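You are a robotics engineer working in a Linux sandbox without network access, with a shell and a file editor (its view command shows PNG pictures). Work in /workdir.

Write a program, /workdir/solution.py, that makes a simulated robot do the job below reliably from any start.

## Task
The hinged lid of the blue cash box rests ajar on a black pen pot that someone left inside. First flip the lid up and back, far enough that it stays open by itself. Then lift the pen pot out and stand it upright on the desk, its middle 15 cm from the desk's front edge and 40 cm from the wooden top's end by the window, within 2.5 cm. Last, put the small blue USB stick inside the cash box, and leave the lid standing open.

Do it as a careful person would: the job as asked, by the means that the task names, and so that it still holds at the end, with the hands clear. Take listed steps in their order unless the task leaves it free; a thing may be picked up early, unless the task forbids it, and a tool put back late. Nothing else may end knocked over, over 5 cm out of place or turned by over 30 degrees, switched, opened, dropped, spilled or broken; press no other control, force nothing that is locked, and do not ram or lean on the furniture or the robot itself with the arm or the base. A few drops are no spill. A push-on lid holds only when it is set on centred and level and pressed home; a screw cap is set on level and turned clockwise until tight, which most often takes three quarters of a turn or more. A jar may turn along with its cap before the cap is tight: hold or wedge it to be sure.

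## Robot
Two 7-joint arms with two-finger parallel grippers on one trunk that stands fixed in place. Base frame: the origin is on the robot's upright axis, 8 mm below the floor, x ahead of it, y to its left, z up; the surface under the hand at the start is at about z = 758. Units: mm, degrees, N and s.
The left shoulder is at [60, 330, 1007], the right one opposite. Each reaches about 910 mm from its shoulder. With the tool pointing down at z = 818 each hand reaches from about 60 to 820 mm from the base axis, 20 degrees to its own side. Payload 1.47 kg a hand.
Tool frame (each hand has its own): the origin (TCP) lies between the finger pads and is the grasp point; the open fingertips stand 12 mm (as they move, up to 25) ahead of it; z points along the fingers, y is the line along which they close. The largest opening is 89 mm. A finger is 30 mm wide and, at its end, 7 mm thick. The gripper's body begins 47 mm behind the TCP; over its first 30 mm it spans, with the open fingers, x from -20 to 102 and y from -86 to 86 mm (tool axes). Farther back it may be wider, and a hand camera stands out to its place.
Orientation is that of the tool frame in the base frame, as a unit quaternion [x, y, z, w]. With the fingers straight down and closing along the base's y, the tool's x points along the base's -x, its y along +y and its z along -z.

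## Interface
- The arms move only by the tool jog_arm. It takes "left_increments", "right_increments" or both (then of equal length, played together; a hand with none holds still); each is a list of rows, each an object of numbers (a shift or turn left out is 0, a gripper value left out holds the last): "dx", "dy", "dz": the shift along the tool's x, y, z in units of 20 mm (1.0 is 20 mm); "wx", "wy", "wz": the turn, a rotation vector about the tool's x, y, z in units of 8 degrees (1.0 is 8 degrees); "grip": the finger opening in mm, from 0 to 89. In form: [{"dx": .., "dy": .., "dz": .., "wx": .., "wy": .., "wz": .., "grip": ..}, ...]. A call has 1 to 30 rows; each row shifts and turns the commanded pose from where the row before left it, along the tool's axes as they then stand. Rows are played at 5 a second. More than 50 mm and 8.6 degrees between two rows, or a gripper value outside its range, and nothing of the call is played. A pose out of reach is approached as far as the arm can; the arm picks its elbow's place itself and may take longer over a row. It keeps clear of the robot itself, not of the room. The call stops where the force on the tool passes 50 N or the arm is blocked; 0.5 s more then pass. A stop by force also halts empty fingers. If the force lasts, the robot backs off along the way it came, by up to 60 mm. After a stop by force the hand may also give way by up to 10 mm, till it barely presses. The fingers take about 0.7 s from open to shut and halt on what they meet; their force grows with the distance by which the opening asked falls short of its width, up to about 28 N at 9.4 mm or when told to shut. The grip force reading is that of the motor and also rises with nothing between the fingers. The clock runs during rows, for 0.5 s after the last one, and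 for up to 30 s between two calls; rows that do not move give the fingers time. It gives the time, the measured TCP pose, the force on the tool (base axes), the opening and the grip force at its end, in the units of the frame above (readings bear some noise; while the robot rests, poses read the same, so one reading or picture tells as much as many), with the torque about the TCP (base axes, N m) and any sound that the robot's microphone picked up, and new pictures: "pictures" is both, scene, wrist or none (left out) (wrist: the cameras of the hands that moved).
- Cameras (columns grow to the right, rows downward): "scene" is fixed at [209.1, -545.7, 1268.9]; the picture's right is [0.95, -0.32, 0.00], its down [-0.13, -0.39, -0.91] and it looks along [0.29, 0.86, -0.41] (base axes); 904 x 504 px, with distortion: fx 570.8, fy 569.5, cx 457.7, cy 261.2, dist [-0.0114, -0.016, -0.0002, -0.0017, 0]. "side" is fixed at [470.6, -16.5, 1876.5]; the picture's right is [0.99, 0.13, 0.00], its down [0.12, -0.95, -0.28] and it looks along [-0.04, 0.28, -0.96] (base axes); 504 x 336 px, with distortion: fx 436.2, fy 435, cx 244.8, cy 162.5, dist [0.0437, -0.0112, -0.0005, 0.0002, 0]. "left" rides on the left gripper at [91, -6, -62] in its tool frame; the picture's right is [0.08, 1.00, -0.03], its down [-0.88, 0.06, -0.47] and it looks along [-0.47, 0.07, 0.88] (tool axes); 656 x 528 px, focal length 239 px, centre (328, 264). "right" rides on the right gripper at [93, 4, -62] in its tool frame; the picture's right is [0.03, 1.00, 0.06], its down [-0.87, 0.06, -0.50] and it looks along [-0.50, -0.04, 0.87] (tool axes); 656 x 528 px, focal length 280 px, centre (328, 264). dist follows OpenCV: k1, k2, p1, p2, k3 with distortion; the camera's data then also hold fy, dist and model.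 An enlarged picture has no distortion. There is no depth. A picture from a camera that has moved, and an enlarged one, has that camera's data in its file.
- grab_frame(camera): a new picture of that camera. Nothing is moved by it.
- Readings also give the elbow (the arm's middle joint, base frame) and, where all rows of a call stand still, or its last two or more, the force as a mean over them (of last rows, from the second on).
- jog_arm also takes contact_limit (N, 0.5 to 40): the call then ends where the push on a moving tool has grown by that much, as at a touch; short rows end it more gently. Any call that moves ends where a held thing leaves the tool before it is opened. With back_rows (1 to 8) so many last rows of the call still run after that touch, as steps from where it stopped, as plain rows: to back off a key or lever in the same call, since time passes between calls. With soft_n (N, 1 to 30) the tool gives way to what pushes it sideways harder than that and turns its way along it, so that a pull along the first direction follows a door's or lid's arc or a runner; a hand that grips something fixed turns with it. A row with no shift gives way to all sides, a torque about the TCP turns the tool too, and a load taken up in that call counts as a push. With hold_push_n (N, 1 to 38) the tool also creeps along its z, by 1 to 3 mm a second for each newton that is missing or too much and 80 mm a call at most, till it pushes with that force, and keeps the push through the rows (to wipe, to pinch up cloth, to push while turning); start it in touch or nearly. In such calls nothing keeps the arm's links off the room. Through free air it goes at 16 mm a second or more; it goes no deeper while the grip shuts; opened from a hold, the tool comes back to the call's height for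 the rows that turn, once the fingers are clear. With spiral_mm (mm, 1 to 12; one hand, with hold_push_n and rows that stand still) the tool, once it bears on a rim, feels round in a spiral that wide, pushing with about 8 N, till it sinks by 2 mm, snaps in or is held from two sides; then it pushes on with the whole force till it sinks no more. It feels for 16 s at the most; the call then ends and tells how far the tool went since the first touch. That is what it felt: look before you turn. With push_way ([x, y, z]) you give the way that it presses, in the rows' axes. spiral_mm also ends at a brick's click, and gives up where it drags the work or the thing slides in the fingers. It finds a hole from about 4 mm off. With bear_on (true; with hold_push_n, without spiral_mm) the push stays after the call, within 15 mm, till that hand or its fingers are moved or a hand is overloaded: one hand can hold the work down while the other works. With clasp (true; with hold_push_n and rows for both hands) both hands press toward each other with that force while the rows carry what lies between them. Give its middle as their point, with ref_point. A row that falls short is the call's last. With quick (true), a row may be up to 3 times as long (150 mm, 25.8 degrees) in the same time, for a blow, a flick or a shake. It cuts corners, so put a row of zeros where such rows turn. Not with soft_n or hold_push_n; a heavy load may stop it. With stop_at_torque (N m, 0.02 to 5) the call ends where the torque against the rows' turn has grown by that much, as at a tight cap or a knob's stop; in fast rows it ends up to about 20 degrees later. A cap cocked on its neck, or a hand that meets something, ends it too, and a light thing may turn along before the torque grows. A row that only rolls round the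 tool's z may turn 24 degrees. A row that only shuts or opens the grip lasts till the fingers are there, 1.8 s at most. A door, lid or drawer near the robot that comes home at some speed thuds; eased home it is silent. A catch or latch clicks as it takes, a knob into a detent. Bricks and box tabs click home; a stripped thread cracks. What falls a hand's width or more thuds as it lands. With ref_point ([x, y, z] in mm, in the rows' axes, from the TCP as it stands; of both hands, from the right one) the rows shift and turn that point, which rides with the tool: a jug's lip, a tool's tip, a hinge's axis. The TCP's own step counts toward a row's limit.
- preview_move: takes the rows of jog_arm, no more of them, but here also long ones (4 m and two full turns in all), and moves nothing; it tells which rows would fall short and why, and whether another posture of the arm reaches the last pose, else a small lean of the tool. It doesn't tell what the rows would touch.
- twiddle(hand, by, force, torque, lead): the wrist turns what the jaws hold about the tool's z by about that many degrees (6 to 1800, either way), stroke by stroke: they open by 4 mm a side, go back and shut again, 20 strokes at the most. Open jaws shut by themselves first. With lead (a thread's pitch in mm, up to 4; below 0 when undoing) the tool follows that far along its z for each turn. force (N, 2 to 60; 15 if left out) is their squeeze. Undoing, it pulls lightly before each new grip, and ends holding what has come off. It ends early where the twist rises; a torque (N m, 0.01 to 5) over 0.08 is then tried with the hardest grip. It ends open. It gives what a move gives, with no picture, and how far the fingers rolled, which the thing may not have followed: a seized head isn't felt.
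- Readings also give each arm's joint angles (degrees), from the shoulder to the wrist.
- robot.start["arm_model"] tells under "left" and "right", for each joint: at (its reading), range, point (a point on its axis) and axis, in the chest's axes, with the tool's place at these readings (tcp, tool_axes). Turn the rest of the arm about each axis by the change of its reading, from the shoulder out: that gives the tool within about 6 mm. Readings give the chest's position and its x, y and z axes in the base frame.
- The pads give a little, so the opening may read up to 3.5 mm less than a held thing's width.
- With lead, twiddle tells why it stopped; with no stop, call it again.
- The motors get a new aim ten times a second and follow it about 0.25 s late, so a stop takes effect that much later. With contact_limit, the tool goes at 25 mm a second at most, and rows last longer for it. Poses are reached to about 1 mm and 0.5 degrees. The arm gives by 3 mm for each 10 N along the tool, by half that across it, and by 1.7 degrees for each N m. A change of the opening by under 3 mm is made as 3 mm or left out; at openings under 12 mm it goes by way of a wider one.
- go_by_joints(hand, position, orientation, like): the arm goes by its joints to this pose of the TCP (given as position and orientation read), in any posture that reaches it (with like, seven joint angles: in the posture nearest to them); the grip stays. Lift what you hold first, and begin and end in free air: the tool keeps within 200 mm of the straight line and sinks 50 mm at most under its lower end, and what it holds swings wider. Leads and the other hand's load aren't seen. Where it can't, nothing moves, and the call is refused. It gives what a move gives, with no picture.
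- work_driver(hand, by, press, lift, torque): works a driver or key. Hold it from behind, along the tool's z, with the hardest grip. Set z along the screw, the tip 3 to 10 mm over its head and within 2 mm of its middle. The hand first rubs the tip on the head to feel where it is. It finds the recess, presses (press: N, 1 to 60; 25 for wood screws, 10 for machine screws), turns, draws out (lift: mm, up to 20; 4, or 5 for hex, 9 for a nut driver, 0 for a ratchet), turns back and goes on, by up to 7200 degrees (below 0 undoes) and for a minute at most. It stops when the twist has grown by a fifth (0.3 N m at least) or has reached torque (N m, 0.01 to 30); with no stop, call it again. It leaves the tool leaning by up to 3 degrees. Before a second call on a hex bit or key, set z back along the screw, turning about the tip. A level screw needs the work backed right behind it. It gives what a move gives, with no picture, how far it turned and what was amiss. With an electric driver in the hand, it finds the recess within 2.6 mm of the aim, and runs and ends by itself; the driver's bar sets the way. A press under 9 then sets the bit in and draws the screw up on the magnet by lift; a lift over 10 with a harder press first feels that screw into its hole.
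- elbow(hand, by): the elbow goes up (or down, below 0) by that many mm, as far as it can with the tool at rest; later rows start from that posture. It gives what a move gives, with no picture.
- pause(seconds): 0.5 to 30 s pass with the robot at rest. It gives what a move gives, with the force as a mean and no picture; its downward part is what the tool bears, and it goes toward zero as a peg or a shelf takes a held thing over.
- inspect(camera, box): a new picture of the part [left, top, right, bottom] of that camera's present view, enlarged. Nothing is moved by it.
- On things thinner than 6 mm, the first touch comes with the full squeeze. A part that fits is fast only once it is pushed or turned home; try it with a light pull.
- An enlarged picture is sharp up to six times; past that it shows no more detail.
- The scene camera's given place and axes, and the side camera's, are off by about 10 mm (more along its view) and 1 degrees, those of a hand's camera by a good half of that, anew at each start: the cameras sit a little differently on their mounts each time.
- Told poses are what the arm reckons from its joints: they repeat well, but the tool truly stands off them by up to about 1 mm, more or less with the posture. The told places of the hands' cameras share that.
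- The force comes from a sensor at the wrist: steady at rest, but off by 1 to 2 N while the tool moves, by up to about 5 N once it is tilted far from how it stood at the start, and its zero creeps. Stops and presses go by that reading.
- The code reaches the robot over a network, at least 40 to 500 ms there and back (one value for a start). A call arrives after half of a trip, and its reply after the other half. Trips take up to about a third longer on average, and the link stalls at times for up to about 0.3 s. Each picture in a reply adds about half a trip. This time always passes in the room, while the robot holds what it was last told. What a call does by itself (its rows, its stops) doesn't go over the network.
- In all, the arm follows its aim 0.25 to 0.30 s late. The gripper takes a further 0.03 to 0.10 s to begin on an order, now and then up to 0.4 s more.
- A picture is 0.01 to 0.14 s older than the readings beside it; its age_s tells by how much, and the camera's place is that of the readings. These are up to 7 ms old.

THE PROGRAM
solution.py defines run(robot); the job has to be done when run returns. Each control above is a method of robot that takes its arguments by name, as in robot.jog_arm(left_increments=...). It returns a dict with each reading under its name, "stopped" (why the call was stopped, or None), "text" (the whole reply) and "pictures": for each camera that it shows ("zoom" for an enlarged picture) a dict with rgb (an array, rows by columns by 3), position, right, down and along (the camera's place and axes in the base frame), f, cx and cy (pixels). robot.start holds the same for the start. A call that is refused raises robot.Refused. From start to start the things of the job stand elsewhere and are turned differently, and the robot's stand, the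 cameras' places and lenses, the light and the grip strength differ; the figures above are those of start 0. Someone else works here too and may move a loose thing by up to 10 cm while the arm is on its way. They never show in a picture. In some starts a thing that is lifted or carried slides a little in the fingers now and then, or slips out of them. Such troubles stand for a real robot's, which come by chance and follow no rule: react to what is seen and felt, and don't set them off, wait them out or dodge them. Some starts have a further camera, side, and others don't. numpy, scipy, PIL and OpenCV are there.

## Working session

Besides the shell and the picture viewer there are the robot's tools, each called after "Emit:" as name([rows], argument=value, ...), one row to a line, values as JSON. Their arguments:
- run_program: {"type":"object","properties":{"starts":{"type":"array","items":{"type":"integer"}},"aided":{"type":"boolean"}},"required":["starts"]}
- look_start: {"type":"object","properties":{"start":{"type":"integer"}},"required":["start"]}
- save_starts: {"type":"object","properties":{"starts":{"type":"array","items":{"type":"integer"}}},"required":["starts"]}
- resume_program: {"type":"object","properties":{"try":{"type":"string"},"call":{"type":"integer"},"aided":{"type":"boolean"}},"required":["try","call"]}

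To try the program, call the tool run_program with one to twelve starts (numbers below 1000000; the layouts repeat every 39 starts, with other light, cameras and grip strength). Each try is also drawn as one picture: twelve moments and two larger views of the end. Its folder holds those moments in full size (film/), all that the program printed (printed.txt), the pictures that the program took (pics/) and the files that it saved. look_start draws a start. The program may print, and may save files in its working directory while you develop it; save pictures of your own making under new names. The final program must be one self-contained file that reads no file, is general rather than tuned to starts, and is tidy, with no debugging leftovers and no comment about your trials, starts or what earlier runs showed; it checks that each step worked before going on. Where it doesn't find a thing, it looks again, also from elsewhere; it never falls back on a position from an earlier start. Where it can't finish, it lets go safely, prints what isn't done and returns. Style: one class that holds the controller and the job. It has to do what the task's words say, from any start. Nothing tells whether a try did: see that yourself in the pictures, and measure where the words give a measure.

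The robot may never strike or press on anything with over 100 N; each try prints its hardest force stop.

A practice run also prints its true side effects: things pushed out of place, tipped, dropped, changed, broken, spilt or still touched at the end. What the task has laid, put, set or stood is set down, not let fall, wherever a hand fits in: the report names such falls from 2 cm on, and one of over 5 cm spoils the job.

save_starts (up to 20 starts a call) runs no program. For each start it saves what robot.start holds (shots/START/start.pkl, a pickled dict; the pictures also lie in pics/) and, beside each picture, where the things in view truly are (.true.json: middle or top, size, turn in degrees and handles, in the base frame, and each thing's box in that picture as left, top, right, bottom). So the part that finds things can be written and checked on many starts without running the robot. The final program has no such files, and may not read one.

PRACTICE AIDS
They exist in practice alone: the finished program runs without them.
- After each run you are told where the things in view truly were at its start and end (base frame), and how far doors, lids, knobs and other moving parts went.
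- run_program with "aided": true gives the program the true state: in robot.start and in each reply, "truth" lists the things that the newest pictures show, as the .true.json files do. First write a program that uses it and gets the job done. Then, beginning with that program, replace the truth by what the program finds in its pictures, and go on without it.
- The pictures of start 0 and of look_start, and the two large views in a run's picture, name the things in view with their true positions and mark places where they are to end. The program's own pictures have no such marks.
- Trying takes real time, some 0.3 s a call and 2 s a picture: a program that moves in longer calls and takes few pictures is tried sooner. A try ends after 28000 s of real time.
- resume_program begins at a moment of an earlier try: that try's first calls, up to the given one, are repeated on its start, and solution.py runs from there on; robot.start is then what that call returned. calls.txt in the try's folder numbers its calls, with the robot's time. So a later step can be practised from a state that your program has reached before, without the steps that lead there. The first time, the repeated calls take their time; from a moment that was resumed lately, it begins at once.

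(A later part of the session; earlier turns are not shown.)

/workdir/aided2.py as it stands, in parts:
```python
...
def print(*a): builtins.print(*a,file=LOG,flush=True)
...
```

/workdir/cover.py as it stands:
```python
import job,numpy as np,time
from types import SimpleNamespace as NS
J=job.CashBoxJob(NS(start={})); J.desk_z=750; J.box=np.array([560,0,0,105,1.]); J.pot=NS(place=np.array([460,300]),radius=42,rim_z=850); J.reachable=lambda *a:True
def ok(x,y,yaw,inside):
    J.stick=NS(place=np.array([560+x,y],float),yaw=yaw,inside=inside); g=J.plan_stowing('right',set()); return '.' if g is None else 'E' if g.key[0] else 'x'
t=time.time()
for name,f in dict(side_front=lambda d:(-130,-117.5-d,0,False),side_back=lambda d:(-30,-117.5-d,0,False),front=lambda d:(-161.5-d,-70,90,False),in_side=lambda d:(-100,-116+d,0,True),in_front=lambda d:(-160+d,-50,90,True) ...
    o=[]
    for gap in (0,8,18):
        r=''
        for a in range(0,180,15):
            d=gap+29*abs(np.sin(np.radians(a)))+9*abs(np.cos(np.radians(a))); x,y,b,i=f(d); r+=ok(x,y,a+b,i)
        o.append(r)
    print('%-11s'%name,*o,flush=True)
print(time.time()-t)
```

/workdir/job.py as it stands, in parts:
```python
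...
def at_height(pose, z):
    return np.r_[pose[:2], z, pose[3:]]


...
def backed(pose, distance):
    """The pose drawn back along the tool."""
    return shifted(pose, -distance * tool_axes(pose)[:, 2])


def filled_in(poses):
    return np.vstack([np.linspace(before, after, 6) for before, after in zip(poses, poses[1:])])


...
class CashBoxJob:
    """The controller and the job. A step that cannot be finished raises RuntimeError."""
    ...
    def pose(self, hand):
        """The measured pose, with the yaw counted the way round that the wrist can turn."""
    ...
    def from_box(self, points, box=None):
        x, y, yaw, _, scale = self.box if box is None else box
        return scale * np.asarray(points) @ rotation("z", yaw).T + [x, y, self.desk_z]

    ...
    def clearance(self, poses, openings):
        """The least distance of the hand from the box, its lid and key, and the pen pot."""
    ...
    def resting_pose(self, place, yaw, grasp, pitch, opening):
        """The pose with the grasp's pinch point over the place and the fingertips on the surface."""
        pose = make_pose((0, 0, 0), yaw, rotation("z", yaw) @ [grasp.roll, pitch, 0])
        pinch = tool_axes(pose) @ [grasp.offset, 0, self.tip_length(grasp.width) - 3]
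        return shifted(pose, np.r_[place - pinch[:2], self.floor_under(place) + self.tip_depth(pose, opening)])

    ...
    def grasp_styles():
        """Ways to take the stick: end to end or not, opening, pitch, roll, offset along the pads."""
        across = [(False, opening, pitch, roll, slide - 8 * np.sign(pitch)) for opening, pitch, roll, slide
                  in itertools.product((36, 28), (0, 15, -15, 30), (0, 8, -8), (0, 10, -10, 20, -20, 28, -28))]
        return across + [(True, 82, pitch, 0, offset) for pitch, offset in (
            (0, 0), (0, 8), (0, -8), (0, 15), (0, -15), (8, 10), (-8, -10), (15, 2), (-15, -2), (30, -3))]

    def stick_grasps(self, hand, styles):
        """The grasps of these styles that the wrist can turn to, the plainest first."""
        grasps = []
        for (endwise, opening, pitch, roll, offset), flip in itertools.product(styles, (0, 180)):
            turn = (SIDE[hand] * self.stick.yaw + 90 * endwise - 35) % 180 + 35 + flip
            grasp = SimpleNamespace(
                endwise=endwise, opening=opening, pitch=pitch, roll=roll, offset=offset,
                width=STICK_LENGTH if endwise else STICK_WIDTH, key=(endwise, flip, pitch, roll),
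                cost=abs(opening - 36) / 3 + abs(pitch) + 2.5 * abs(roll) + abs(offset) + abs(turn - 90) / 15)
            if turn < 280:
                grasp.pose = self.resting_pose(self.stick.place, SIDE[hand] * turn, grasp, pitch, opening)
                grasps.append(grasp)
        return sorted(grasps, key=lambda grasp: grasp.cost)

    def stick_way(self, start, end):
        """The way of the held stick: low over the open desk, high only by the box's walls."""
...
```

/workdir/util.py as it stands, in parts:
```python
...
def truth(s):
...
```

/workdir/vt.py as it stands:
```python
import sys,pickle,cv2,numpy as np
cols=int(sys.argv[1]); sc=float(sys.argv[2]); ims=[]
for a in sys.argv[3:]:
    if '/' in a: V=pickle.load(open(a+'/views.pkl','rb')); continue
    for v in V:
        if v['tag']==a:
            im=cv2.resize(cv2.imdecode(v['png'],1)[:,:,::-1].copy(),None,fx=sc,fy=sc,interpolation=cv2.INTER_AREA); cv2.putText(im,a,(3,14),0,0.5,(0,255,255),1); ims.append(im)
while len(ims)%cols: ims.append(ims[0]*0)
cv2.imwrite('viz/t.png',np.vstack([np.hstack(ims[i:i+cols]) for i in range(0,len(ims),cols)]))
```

View /workdir/viz/t.png

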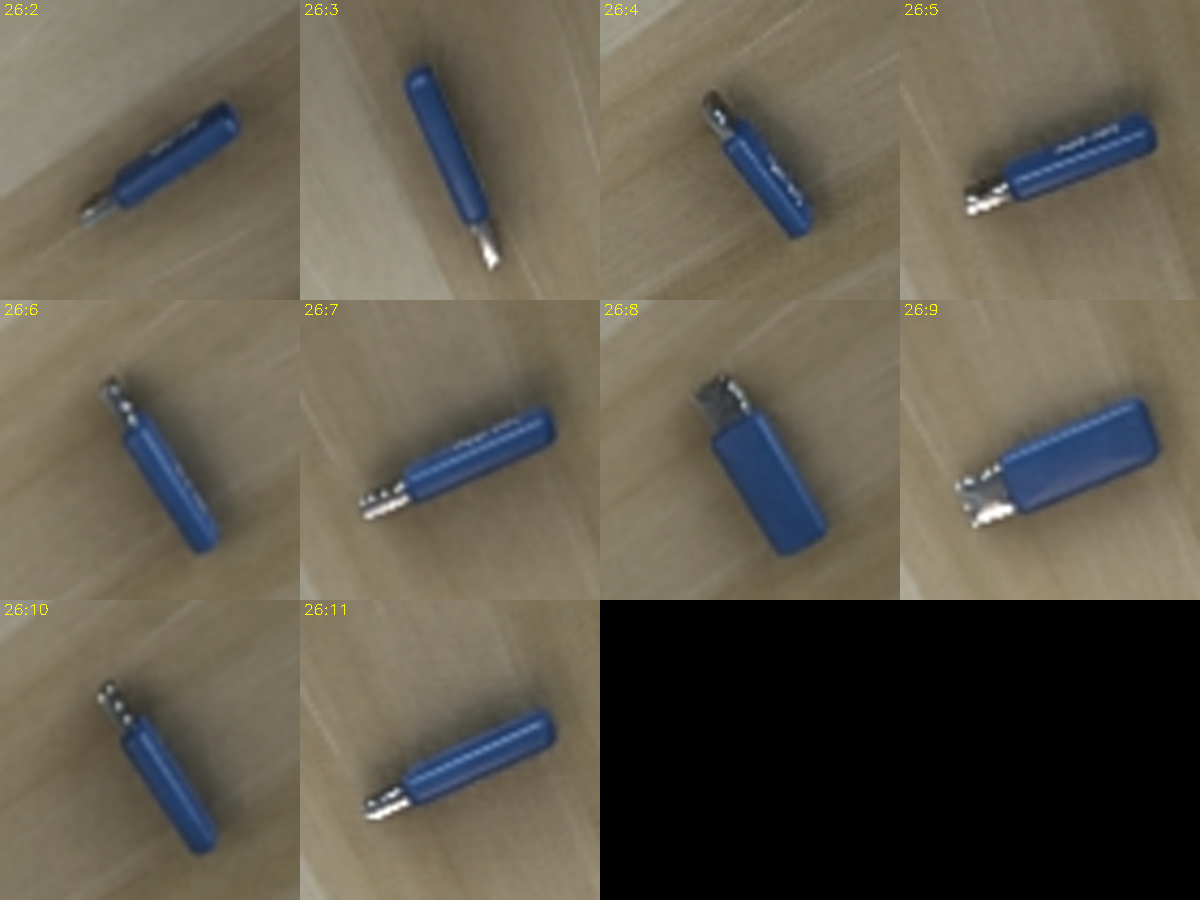

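```bash
cd /workdir && grep -H -B3 "left the tool" runs/0*/log.txt | grep -v "^--" | grep " #" | sed 's/ F \[.*\] w/ w/; s/ J \[.*ez [0-9]*//; s/(.*//' | cut -c6-140; python3 - <<'E'
from util import *
print([ (round(truth(s)['pen pot']['size'][0]),round(truth(s)['pen pot']['size'][2])) for s in range(39) if 'pen pot' in truth(s)])
print(truth(3)['pen pot'])
E
python3 vt.py 2 1 runs/016_start31 v14 v15 v16 v17
```

```text
007_start11/log.txt- #29 preview every row is in reach
007_start11/log.txt- #30 j r 5  t 56.7 [352.9   7.  876.1] w 60.0  
007_start11/log.txt- #31 j r 2 6 t 59.4 [388.6   5.9 848.7] w 60.0  
007_start11/log.txt: #32 j r 28 12 t 61.6 [397.5   7.2 885.4] w 38.1 stopped in row 5 
007_start11/log.txt- #45 preview every row is in reach
007_start11/log.txt- #46 j r 5  t 87.0 [353.   19.8 877.8] w 59.5  
007_start11/log.txt- #47 j r 2 6 t 89.7 [388.1  22.2 852.7] w 59.5  
007_start11/log.txt: #48 j r 28 12 t 91.7 [395.   19.8 880.2] w 38.4 stopped in row 4 
007_start11/log.txt- #70 preview every row is in reach
007_start11/log.txt- #71 j r 5  t 130.4 [352.7  -7.4 878.8] w 59.5  
007_start11/log.txt- #72 j r 2 6 t 133.1 [389.3  -6.2 852.7] w 59.5  
007_start11/log.txt: #73 j r 28 12 t 135.4 [400.   -5.7 888.6] w 38.4 stopped in row 5 
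007_start2/log.txt- #75 j r 2  t 152.5 [ 365.  -384.8  778. ] w 18.5  
007_start2/log.txt: #76 j r 27  t 154.2 [ 378.4 -379.2  845.9] w 0.0 stopped in row 6 
007_start2/log.txt- #91 j r 2  t 182.0 [ 357.7 -378.4  778.1] w 18.5  
007_start2/log.txt: #92 j r 30  t 183.4 [ 357.3 -378.1  843.5] w 0.0 stopped in row 4 
007_start2/log.txt- #107 j r 2  t 215.8 [ 360.7 -381.2  778. ] w 18.5  
007_start2/log.txt: #108 j r 30  t 219.9 [ 389.4 -211.7  846.6] w 0.0 stopped in row 17 
007_start24/log.txt- #76 j r 2  t 147.7 [ 332.7 -491.9  785.2] w 16.8  
007_start24/log.txt: #77 j r 30  t 149.1 [ 334.4 -492.   853.3] w 0.0 stopped in row 5 
007_start3/log.txt- #29 preview every row is in reach
007_start3/log.txt- #30 j r 5  t 48.1 [399.5 -72.4 880.3] w 60.0  
007_start3/log.txt- #31 j r 2 6 t 50.5 [435.4 -68.9 853.9] w 60.0  
007_start3/log.txt: #32 j r 28 12 t 52.3 [442.1 -66.9 882.5] w 38.7 stopped in row 4 
007_start3/log.txt- #45 preview every row is in reach
007_start3/log.txt- #46 j r 5  t 72.5 [397.6 -58.7 879.4] w 60.0  
007_start3/log.txt- #47 j r 2 6 t 74.9 [433.5 -54.9 853.3] w 60.0  
007_start3/log.txt: #48 j r 28 12 t 76.9 [440.4 -53.8 882.7] w 38.1 stopped in row 4 
007_start6/log.txt- #29 preview every row is in reach
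007_start6/log.txt- #30 j r 5  t 50.1 [297.6  32.8 877.4] w 60.1  
007_start6/log.txt- #31 j r 2 6 t 52.6 [333.4  40.6 850. ] w 60.1  
007_start6/log.txt: #32 j r 28 12 t 54.2 [339.1  40.7 876.2] w 38.2 stopped in row 4 
008_start26/log.txt- #75 j r 2  t 141.8 [ 492.7 -366.9  780.2] w 18.4  
008_start26/log.txt: #76 j r 30  t 147.2 [412.1 -59.8 847.6] w 0.0 stopped in row 24 
016_start24/log.txt- #77 j r 2  t 154.5 [ 332.5 -489.3  785. ] w 16.8  
016_start24/log.txt: #78 j r 27  t 158.4 [ 406.3 -231.8  855.6] w 0.0 stopped in row 17 
016_start24/log.txt- #93 j r 2  t 185.2 [ 402. -250.  785.] w 16.8  
016_start24/log.txt: #94 j r 19  t 187.0 [ 381.3 -248.4  855.1] w 0.0 stopped in row 6 
016_start31/log.txt: #55 j l 21  t 115.0 [349.8  95.5 922.1] w 0.0 stopped in row 6 
017_start26/log.txt- #14 j r 2  t 184.6 [421.5 -94.2 780.2] w 8.8  
017_start26/log.txt: #15 j r 18  t 186.7 [ 448.5 -135.   800.2] w 0.0 stopped in row 9 
[(76, 106), (85, 104), (80, 96), (77, 91), (74, 106), (79, 102), (82, 93), (83, 103), (76, 91), (74, 102), (86, 101), (77, 91), (79, 93), (82, 95), (84, 97), (78, 101), (77, 94), (79, 106), (85, 105), (86, 101), (84, 102), (79, 100), (79, 102), (77, 95), (84, 98), (79, 91), (84, 95), (77, 106), (74, 102), (84, 98), (76, 99), (77, 105), (77, 103), (85, 93), (76, 91), (86, 102), (82, 95), (76, 96), (77, 104)]
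{'name': 'pen pot', 'centre': [456.0, 17.0, 798.0], 'size': [77.0, 77.0, 91.0], 'yaw': -82.0, 'tilt': 0, 'foot_top_z': [752.0, 844.0], 'box': [253, 207, 282, 213]}
```

View /workdir/viz/t.png

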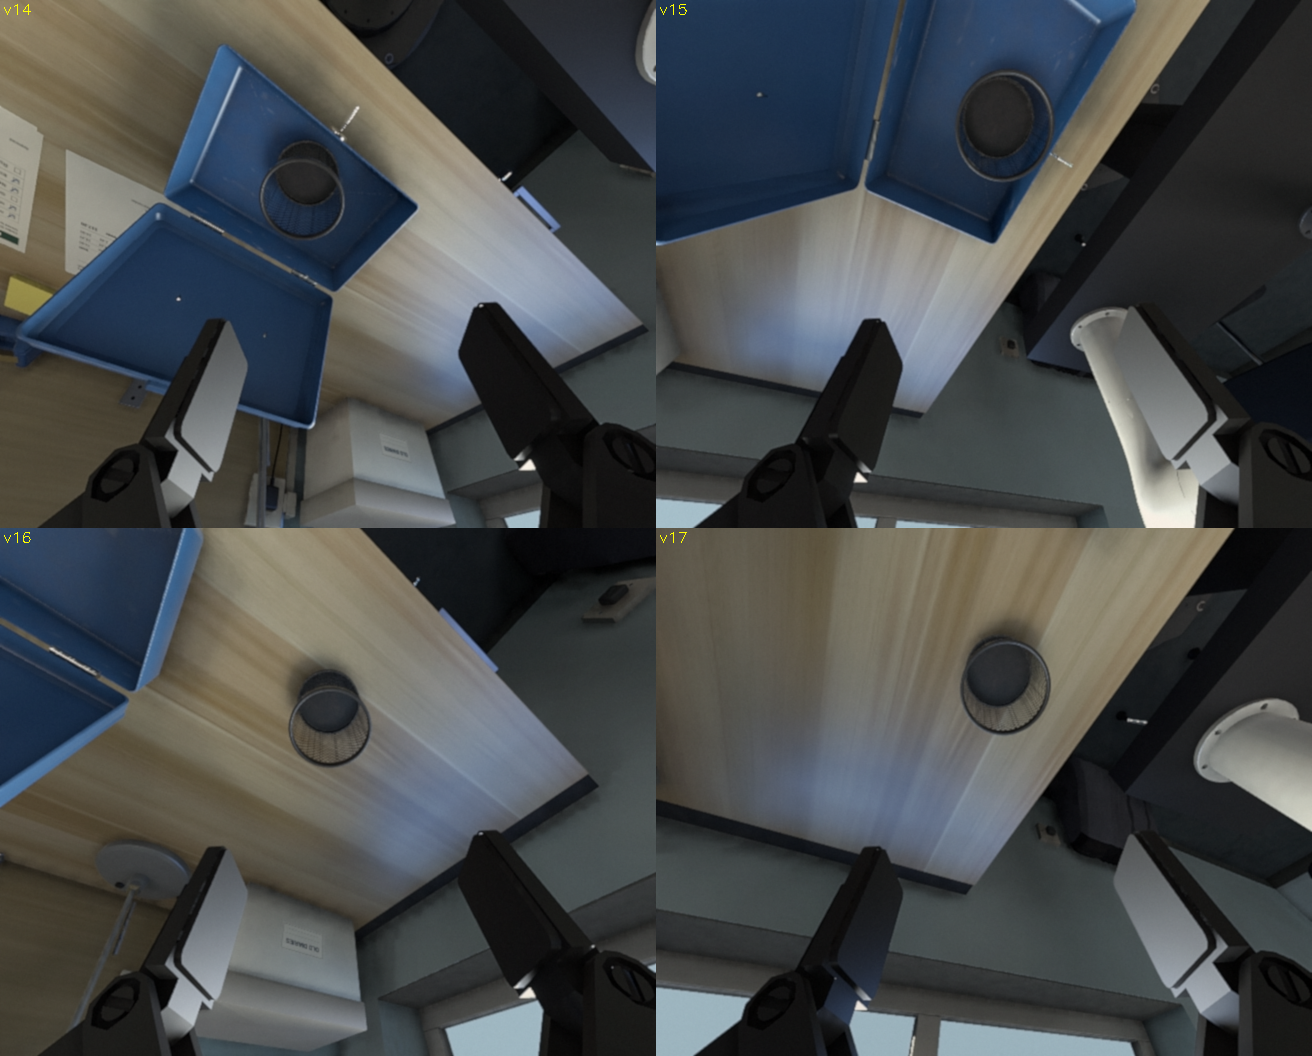

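```bash
cd /workdir && python3 cover.py; cat > dbg.py <<'E'
import job,numpy as np
from types import SimpleNamespace as NS
J=job.CashBoxJob(NS(start={})); J.desk_z=750; J.box=np.array([560,0,0,105,1.]); J.pot=NS(place=np.array([460,300]),radius=42,rim_z=850); J.reachable=lambda *a:True
for x,y,yaw in ((-130,-117.5-9,0),(-130,-117.5-17,0),(-100,-116+9,0),(-160+9,-50,90)):
    J.stick=NS(place=np.array([560+x,y],float),yaw=yaw,inside=False); print(x,y,yaw)
    for g in J.stick_grasps('right',J.grasp_styles()):
        c=J.clearance([g.pose],(g.opening,g.width))
        if c>-1:
            above=job.backed(g.pose,70); ap=[job.at_height(above,1030),above,g.pose]
            way=J.stick_way(g.pose,J.resting_pose(J.from_box([-95,-20,0])[:2],-90,g,g.pitch,g.width))
            if g.endwise: print('  ',g.key,g.offset,g.pose.round(),'%.1f %.1f %.1f'%(c,J.clearance(job.filled_in(ap),(g.opening,)),J.clearance(job.filled_in(way),(g.width,))))
E
python3 dbg.py
```

```text
side_front  ...xxxxxxx.. E.xxxxxxxxxE EExxxxxxxxEE
side_back   ...xxxxxxx.. ..xxxxxxxx.. EExxxxxxxx..
front       ...xxxxxxx.. .Exxxxxxxxx. .Exxxxxxxxxx
in_side     ..xxxxxxxxx. ..xxxxxxxxxx xxxxxxxxxxxE
in_front    EExxxxxxxxx. Exxxxxxxxxxx xxxxxxxxxxxx
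in_back     ..xxxxxxxxx. .xxxxxxxxxxx .xxxxxxxxxxx
80.1874144077301
-130 -126.5 0
   (True, 0, 0, 0) 0 [ 430. -126.  765.  -90.    0.    0.] -0.8 -0.9 13.0
   (True, 0, 0, 0) 8 [ 430. -134.  765.  -90.    0.    0.] -0.9 -0.9 13.0
   (True, 0, 0, 0) -8 [ 430. -118.  765.  -90.    0.    0.] -0.9 -1.0 13.0
   (True, 180, 0, 0) 0 [ 430. -126.  765. -270.    0.    0.] -0.8 -0.9 13.0
   (True, 0, 0, 0) 15 [ 430. -142.  765.  -90.    0.    0.] 1.7 1.5 13.0
   (True, 0, 0, 0) -15 [ 430. -112.  765.  -90.    0.    0.] -0.8 -0.9 13.0
   (True, 0, 15, 0) 2 [ 430. -133.  768.  -90.   15.    0.] -1.0 -0.8 12.2
   (True, 0, -15, 0) -2 [ 430. -120.  768.  -90.  -15.   -0.] -1.0 -1.0 12.2
   (True, 0, 8, 0) 10 [ 430. -139.  767.  -90.    8.    0.] 2.6 3.0 12.7
   (True, 0, -8, 0) -10 [ 430. -114.  767.  -90.   -8.   -0.] -0.9 -0.8 12.7
   (True, 180, 0, 0) 8 [ 430. -118.  765. -270.    0.    0.] -0.9 -1.0 13.0
   (True, 180, 0, 0) -8 [ 430. -134.  765. -270.    0.    0.] -0.9 -0.9 13.0
   (True, 180, 0, 0) 15 [ 430. -112.  765. -270.    0.    0.] -0.8 -0.9 13.0
   (True, 180, 0, 0) -15 [ 430. -142.  765. -270.    0.    0.] 1.7 1.5 13.0
   (True, 180, 15, 0) 2 [ 430. -120.  768. -270.  -15.   -0.] -1.0 -1.0 12.2
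   (True, 180, -15, 0) -2 [ 430. -133.  768. -270.   15.    0.] -1.0 -0.8 12.2
   (True, 180, 8, 0) 10 [ 430. -114.  767. -270.   -8.   -0.] -0.9 -0.8 12.7
   (True, 180, -8, 0) -10 [ 430. -139.  767. -270.    8.    0.] 2.6 3.0 12.7
   (True, 0, 30, 0) -3 [ 430. -133.  770.  -90.   30.    0.] -1.0 -0.9 8.8
   (True, 180, 30, 0) -3 [ 430. -120.  770. -270.  -30.   -0.] -1.0 -0.9 8.8
-130 -134.5 0
   (True, 0, 0, 0) 0 [ 430. -134.  765.  -90.    0.    0.] -0.9 -0.9 13.0
   (True, 0, 0, 0) 8 [ 430. -142.  765.  -90.    0.    0.] 2.7 2.5 13.0
   (True, 0, 0, 0) -8 [ 430. -126.  765.  -90.    0.    0.] -0.8 -0.9 13.0
   (True, 180, 0, 0) 0 [ 430. -134.  765. -270.    0.    0.] -0.9 -0.9 13.0
   (True, 0, 0, 0) 15 [ 430. -150.  765.  -90.    0.    0.] 9.6 9.5 13.0
   (True, 0, 0, 0) -15 [ 430. -120.  765.  -90.    0.    0.] -0.9 -0.9 13.0
   (True, 0, 15, 0) 2 [ 430. -141.  768.  -90.   15.    0.] 2.5 3.4 12.2
   (True, 0, -15, 0) -2 [ 430. -128.  768.  -90.  -15.   -0.] -0.9 -0.9 12.2
   (True, 0, 8, 0) 10 [ 430. -147.  767.  -90.    8.    0.] 10.6 11.0 12.7
   (True, 0, -8, 0) -10 [ 430. -122.  767.  -90.   -8.   -0.] -0.8 -1.0 12.7
   (True, 180, 0, 0) 8 [ 430. -126.  765. -270.    0.    0.] -0.8 -0.9 13.0
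   (True, 180, 0, 0) -8 [ 430. -142.  765. -270.    0.    0.] 2.7 2.5 13.0
   (True, 180, 0, 0) 15 [ 430. -120.  765. -270.    0.    0.] -0.9 -0.9 13.0
   (True, 180, 0, 0) -15 [ 430. -150.  765. -270.    0.    0.] 9.6 9.5 13.0
   (True, 180, 15, 0) 2 [ 430. -128.  768. -270.  -15.   -0.] -0.9 -0.9 12.2
   (True, 180, -15, 0) -2 [ 430. -141.  768. -270.   15.    0.] 2.5 3.4 12.2
   (True, 180, 8, 0) 10 [ 430. -122.  767. -270.   -8.   -0.] -0.8 -1.0 12.7
   (True, 180, -8, 0) -10 [ 430. -147.  767. -270.    8.    0.] 10.6 11.0 12.7
   (True, 0, 30, 0) -3 [ 430. -141.  770.  -90.   30.    0.] -0.8 0.3 8.8
   (True, 180, 30, 0) -3 [ 430. -128.  770. -270.  -30.   -0.] -1.0 -0.9 8.8
-100 -107 0
   (True, 0, 0, 0) 0 [ 460. -107.  769.  -90.    0.    0.] -0.8 -0.9 13.0
   (True, 0, 0, 0) 8 [ 460. -115.  769.  -90.    0.    0.] -0.9 -0.9 13.0
   (True, 0, 0, 0) -8 [460. -99. 769. -90.   0.   0.] 1.1 1.1 13.0
   (True, 180, 0, 0) 0 [ 460. -107.  769. -270.    0.    0.] -0.8 -0.9 13.0
   (True, 0, 0, 0) 15 [ 460. -122.  769.  -90.    0.    0.] -0.8 -0.9 13.0
   (True, 0, 0, 0) -15 [460. -92. 769. -90.   0.   0.] 1.1 1.1 13.0
   (True, 0, 15, 0) 2 [ 460. -114.  772.  -90.   15.    0.] -0.8 -0.8 12.2
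   (True, 0, -15, 0) -2 [ 460. -100.  772.  -90.  -15.   -0.] -0.7 -0.7 12.2
   (True, 0, 8, 0) 10 [ 460. -119.  771.  -90.    8.    0.] -0.8 -0.8 12.7
   (True, 0, -8, 0) -10 [460. -95. 771. -90.  -8.  -0.] 0.7 0.7 12.7
   (True, 180, 0, 0) 8 [ 460.  -99.  769. -270.    0.    0.] 1.1 1.1 13.0
   (True, 180, 0, 0) -8 [ 460. -115.  769. -270.    0.    0.] -0.9 -0.9 13.0
   (True, 180, 0, 0) 15 [ 460.  -92.  769. -270.    0.    0.] 1.1 1.1 13.0
   (True, 180, 0, 0) -15 [ 460. -122.  769. -270.    0.    0.] -0.8 -0.9 13.0
   (True, 180, 15, 0) 2 [ 460. -100.  772. -270.  -15.   -0.] -0.7 -0.7 12.2
   (True, 180, -15, 0) -2 [ 460. -114.  772. -270.   15.    0.] -0.8 -0.8 12.2
   (True, 180, 8, 0) 10 [ 460.  -95.  771. -270.   -8.   -0.] 0.7 0.7 12.7
   (True, 180, -8, 0) -10 [ 460. -119.  771. -270.    8.    0.] -0.8 -0.8 12.7
   (True, 0, 30, 0) -3 [ 460. -114.  774.  -90.   30.    0.] -0.8 -0.9 8.8
   (True, 180, 30, 0) -3 [ 460. -100.  774. -270.  -30.   -0.] -0.2 -0.2 8.8
-151 -50 90
   (True, 0, 0, 0) 0 [ 409.  -50.  769. -180.    0.    0.] -0.8 -0.9 13.0
   (True, 0, 0, 0) -8 [ 417.  -50.  769. -180.    0.    0.] 2.5 3.0 13.0
   (True, 0, 0, 0) -15 [ 424.  -50.  769. -180.    0.    0.] 4.7 4.7 13.0
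   (True, 0, -15, 0) -2 [ 416.  -50.  772. -180.   -0.   15.] -0.7 -0.7 12.2
   (True, 0, -8, 0) -10 [ 421.  -50.  771. -180.   -0.    8.] 4.3 4.5 12.7
```

```bash
cd /workdir && python3 - <<'E'
s=open('job.py').read()
old=s[s.index("        return across + [(True, 82, pitch, 0, offset)"):s.index("    def stick_grasps")]
new='''        endwise = [(True, 82, sign * pitch, 0, sign * offset) for sign in (1, -1)
                   for pitch, offset in ((0, 8), (0, 14), (0, 18), (8, 10), (8, 14), (15, 2))]
        return across + endwise + [(True, 82, 0, 0, 0), (True, 82, 30, 0, -3)]

'''
open('job.py','w').write(s.replace(old,new))
E
cat job.py tail.py > solution.py; (python3 cover.py > cover.txt &)
```

```text
(no output)
```

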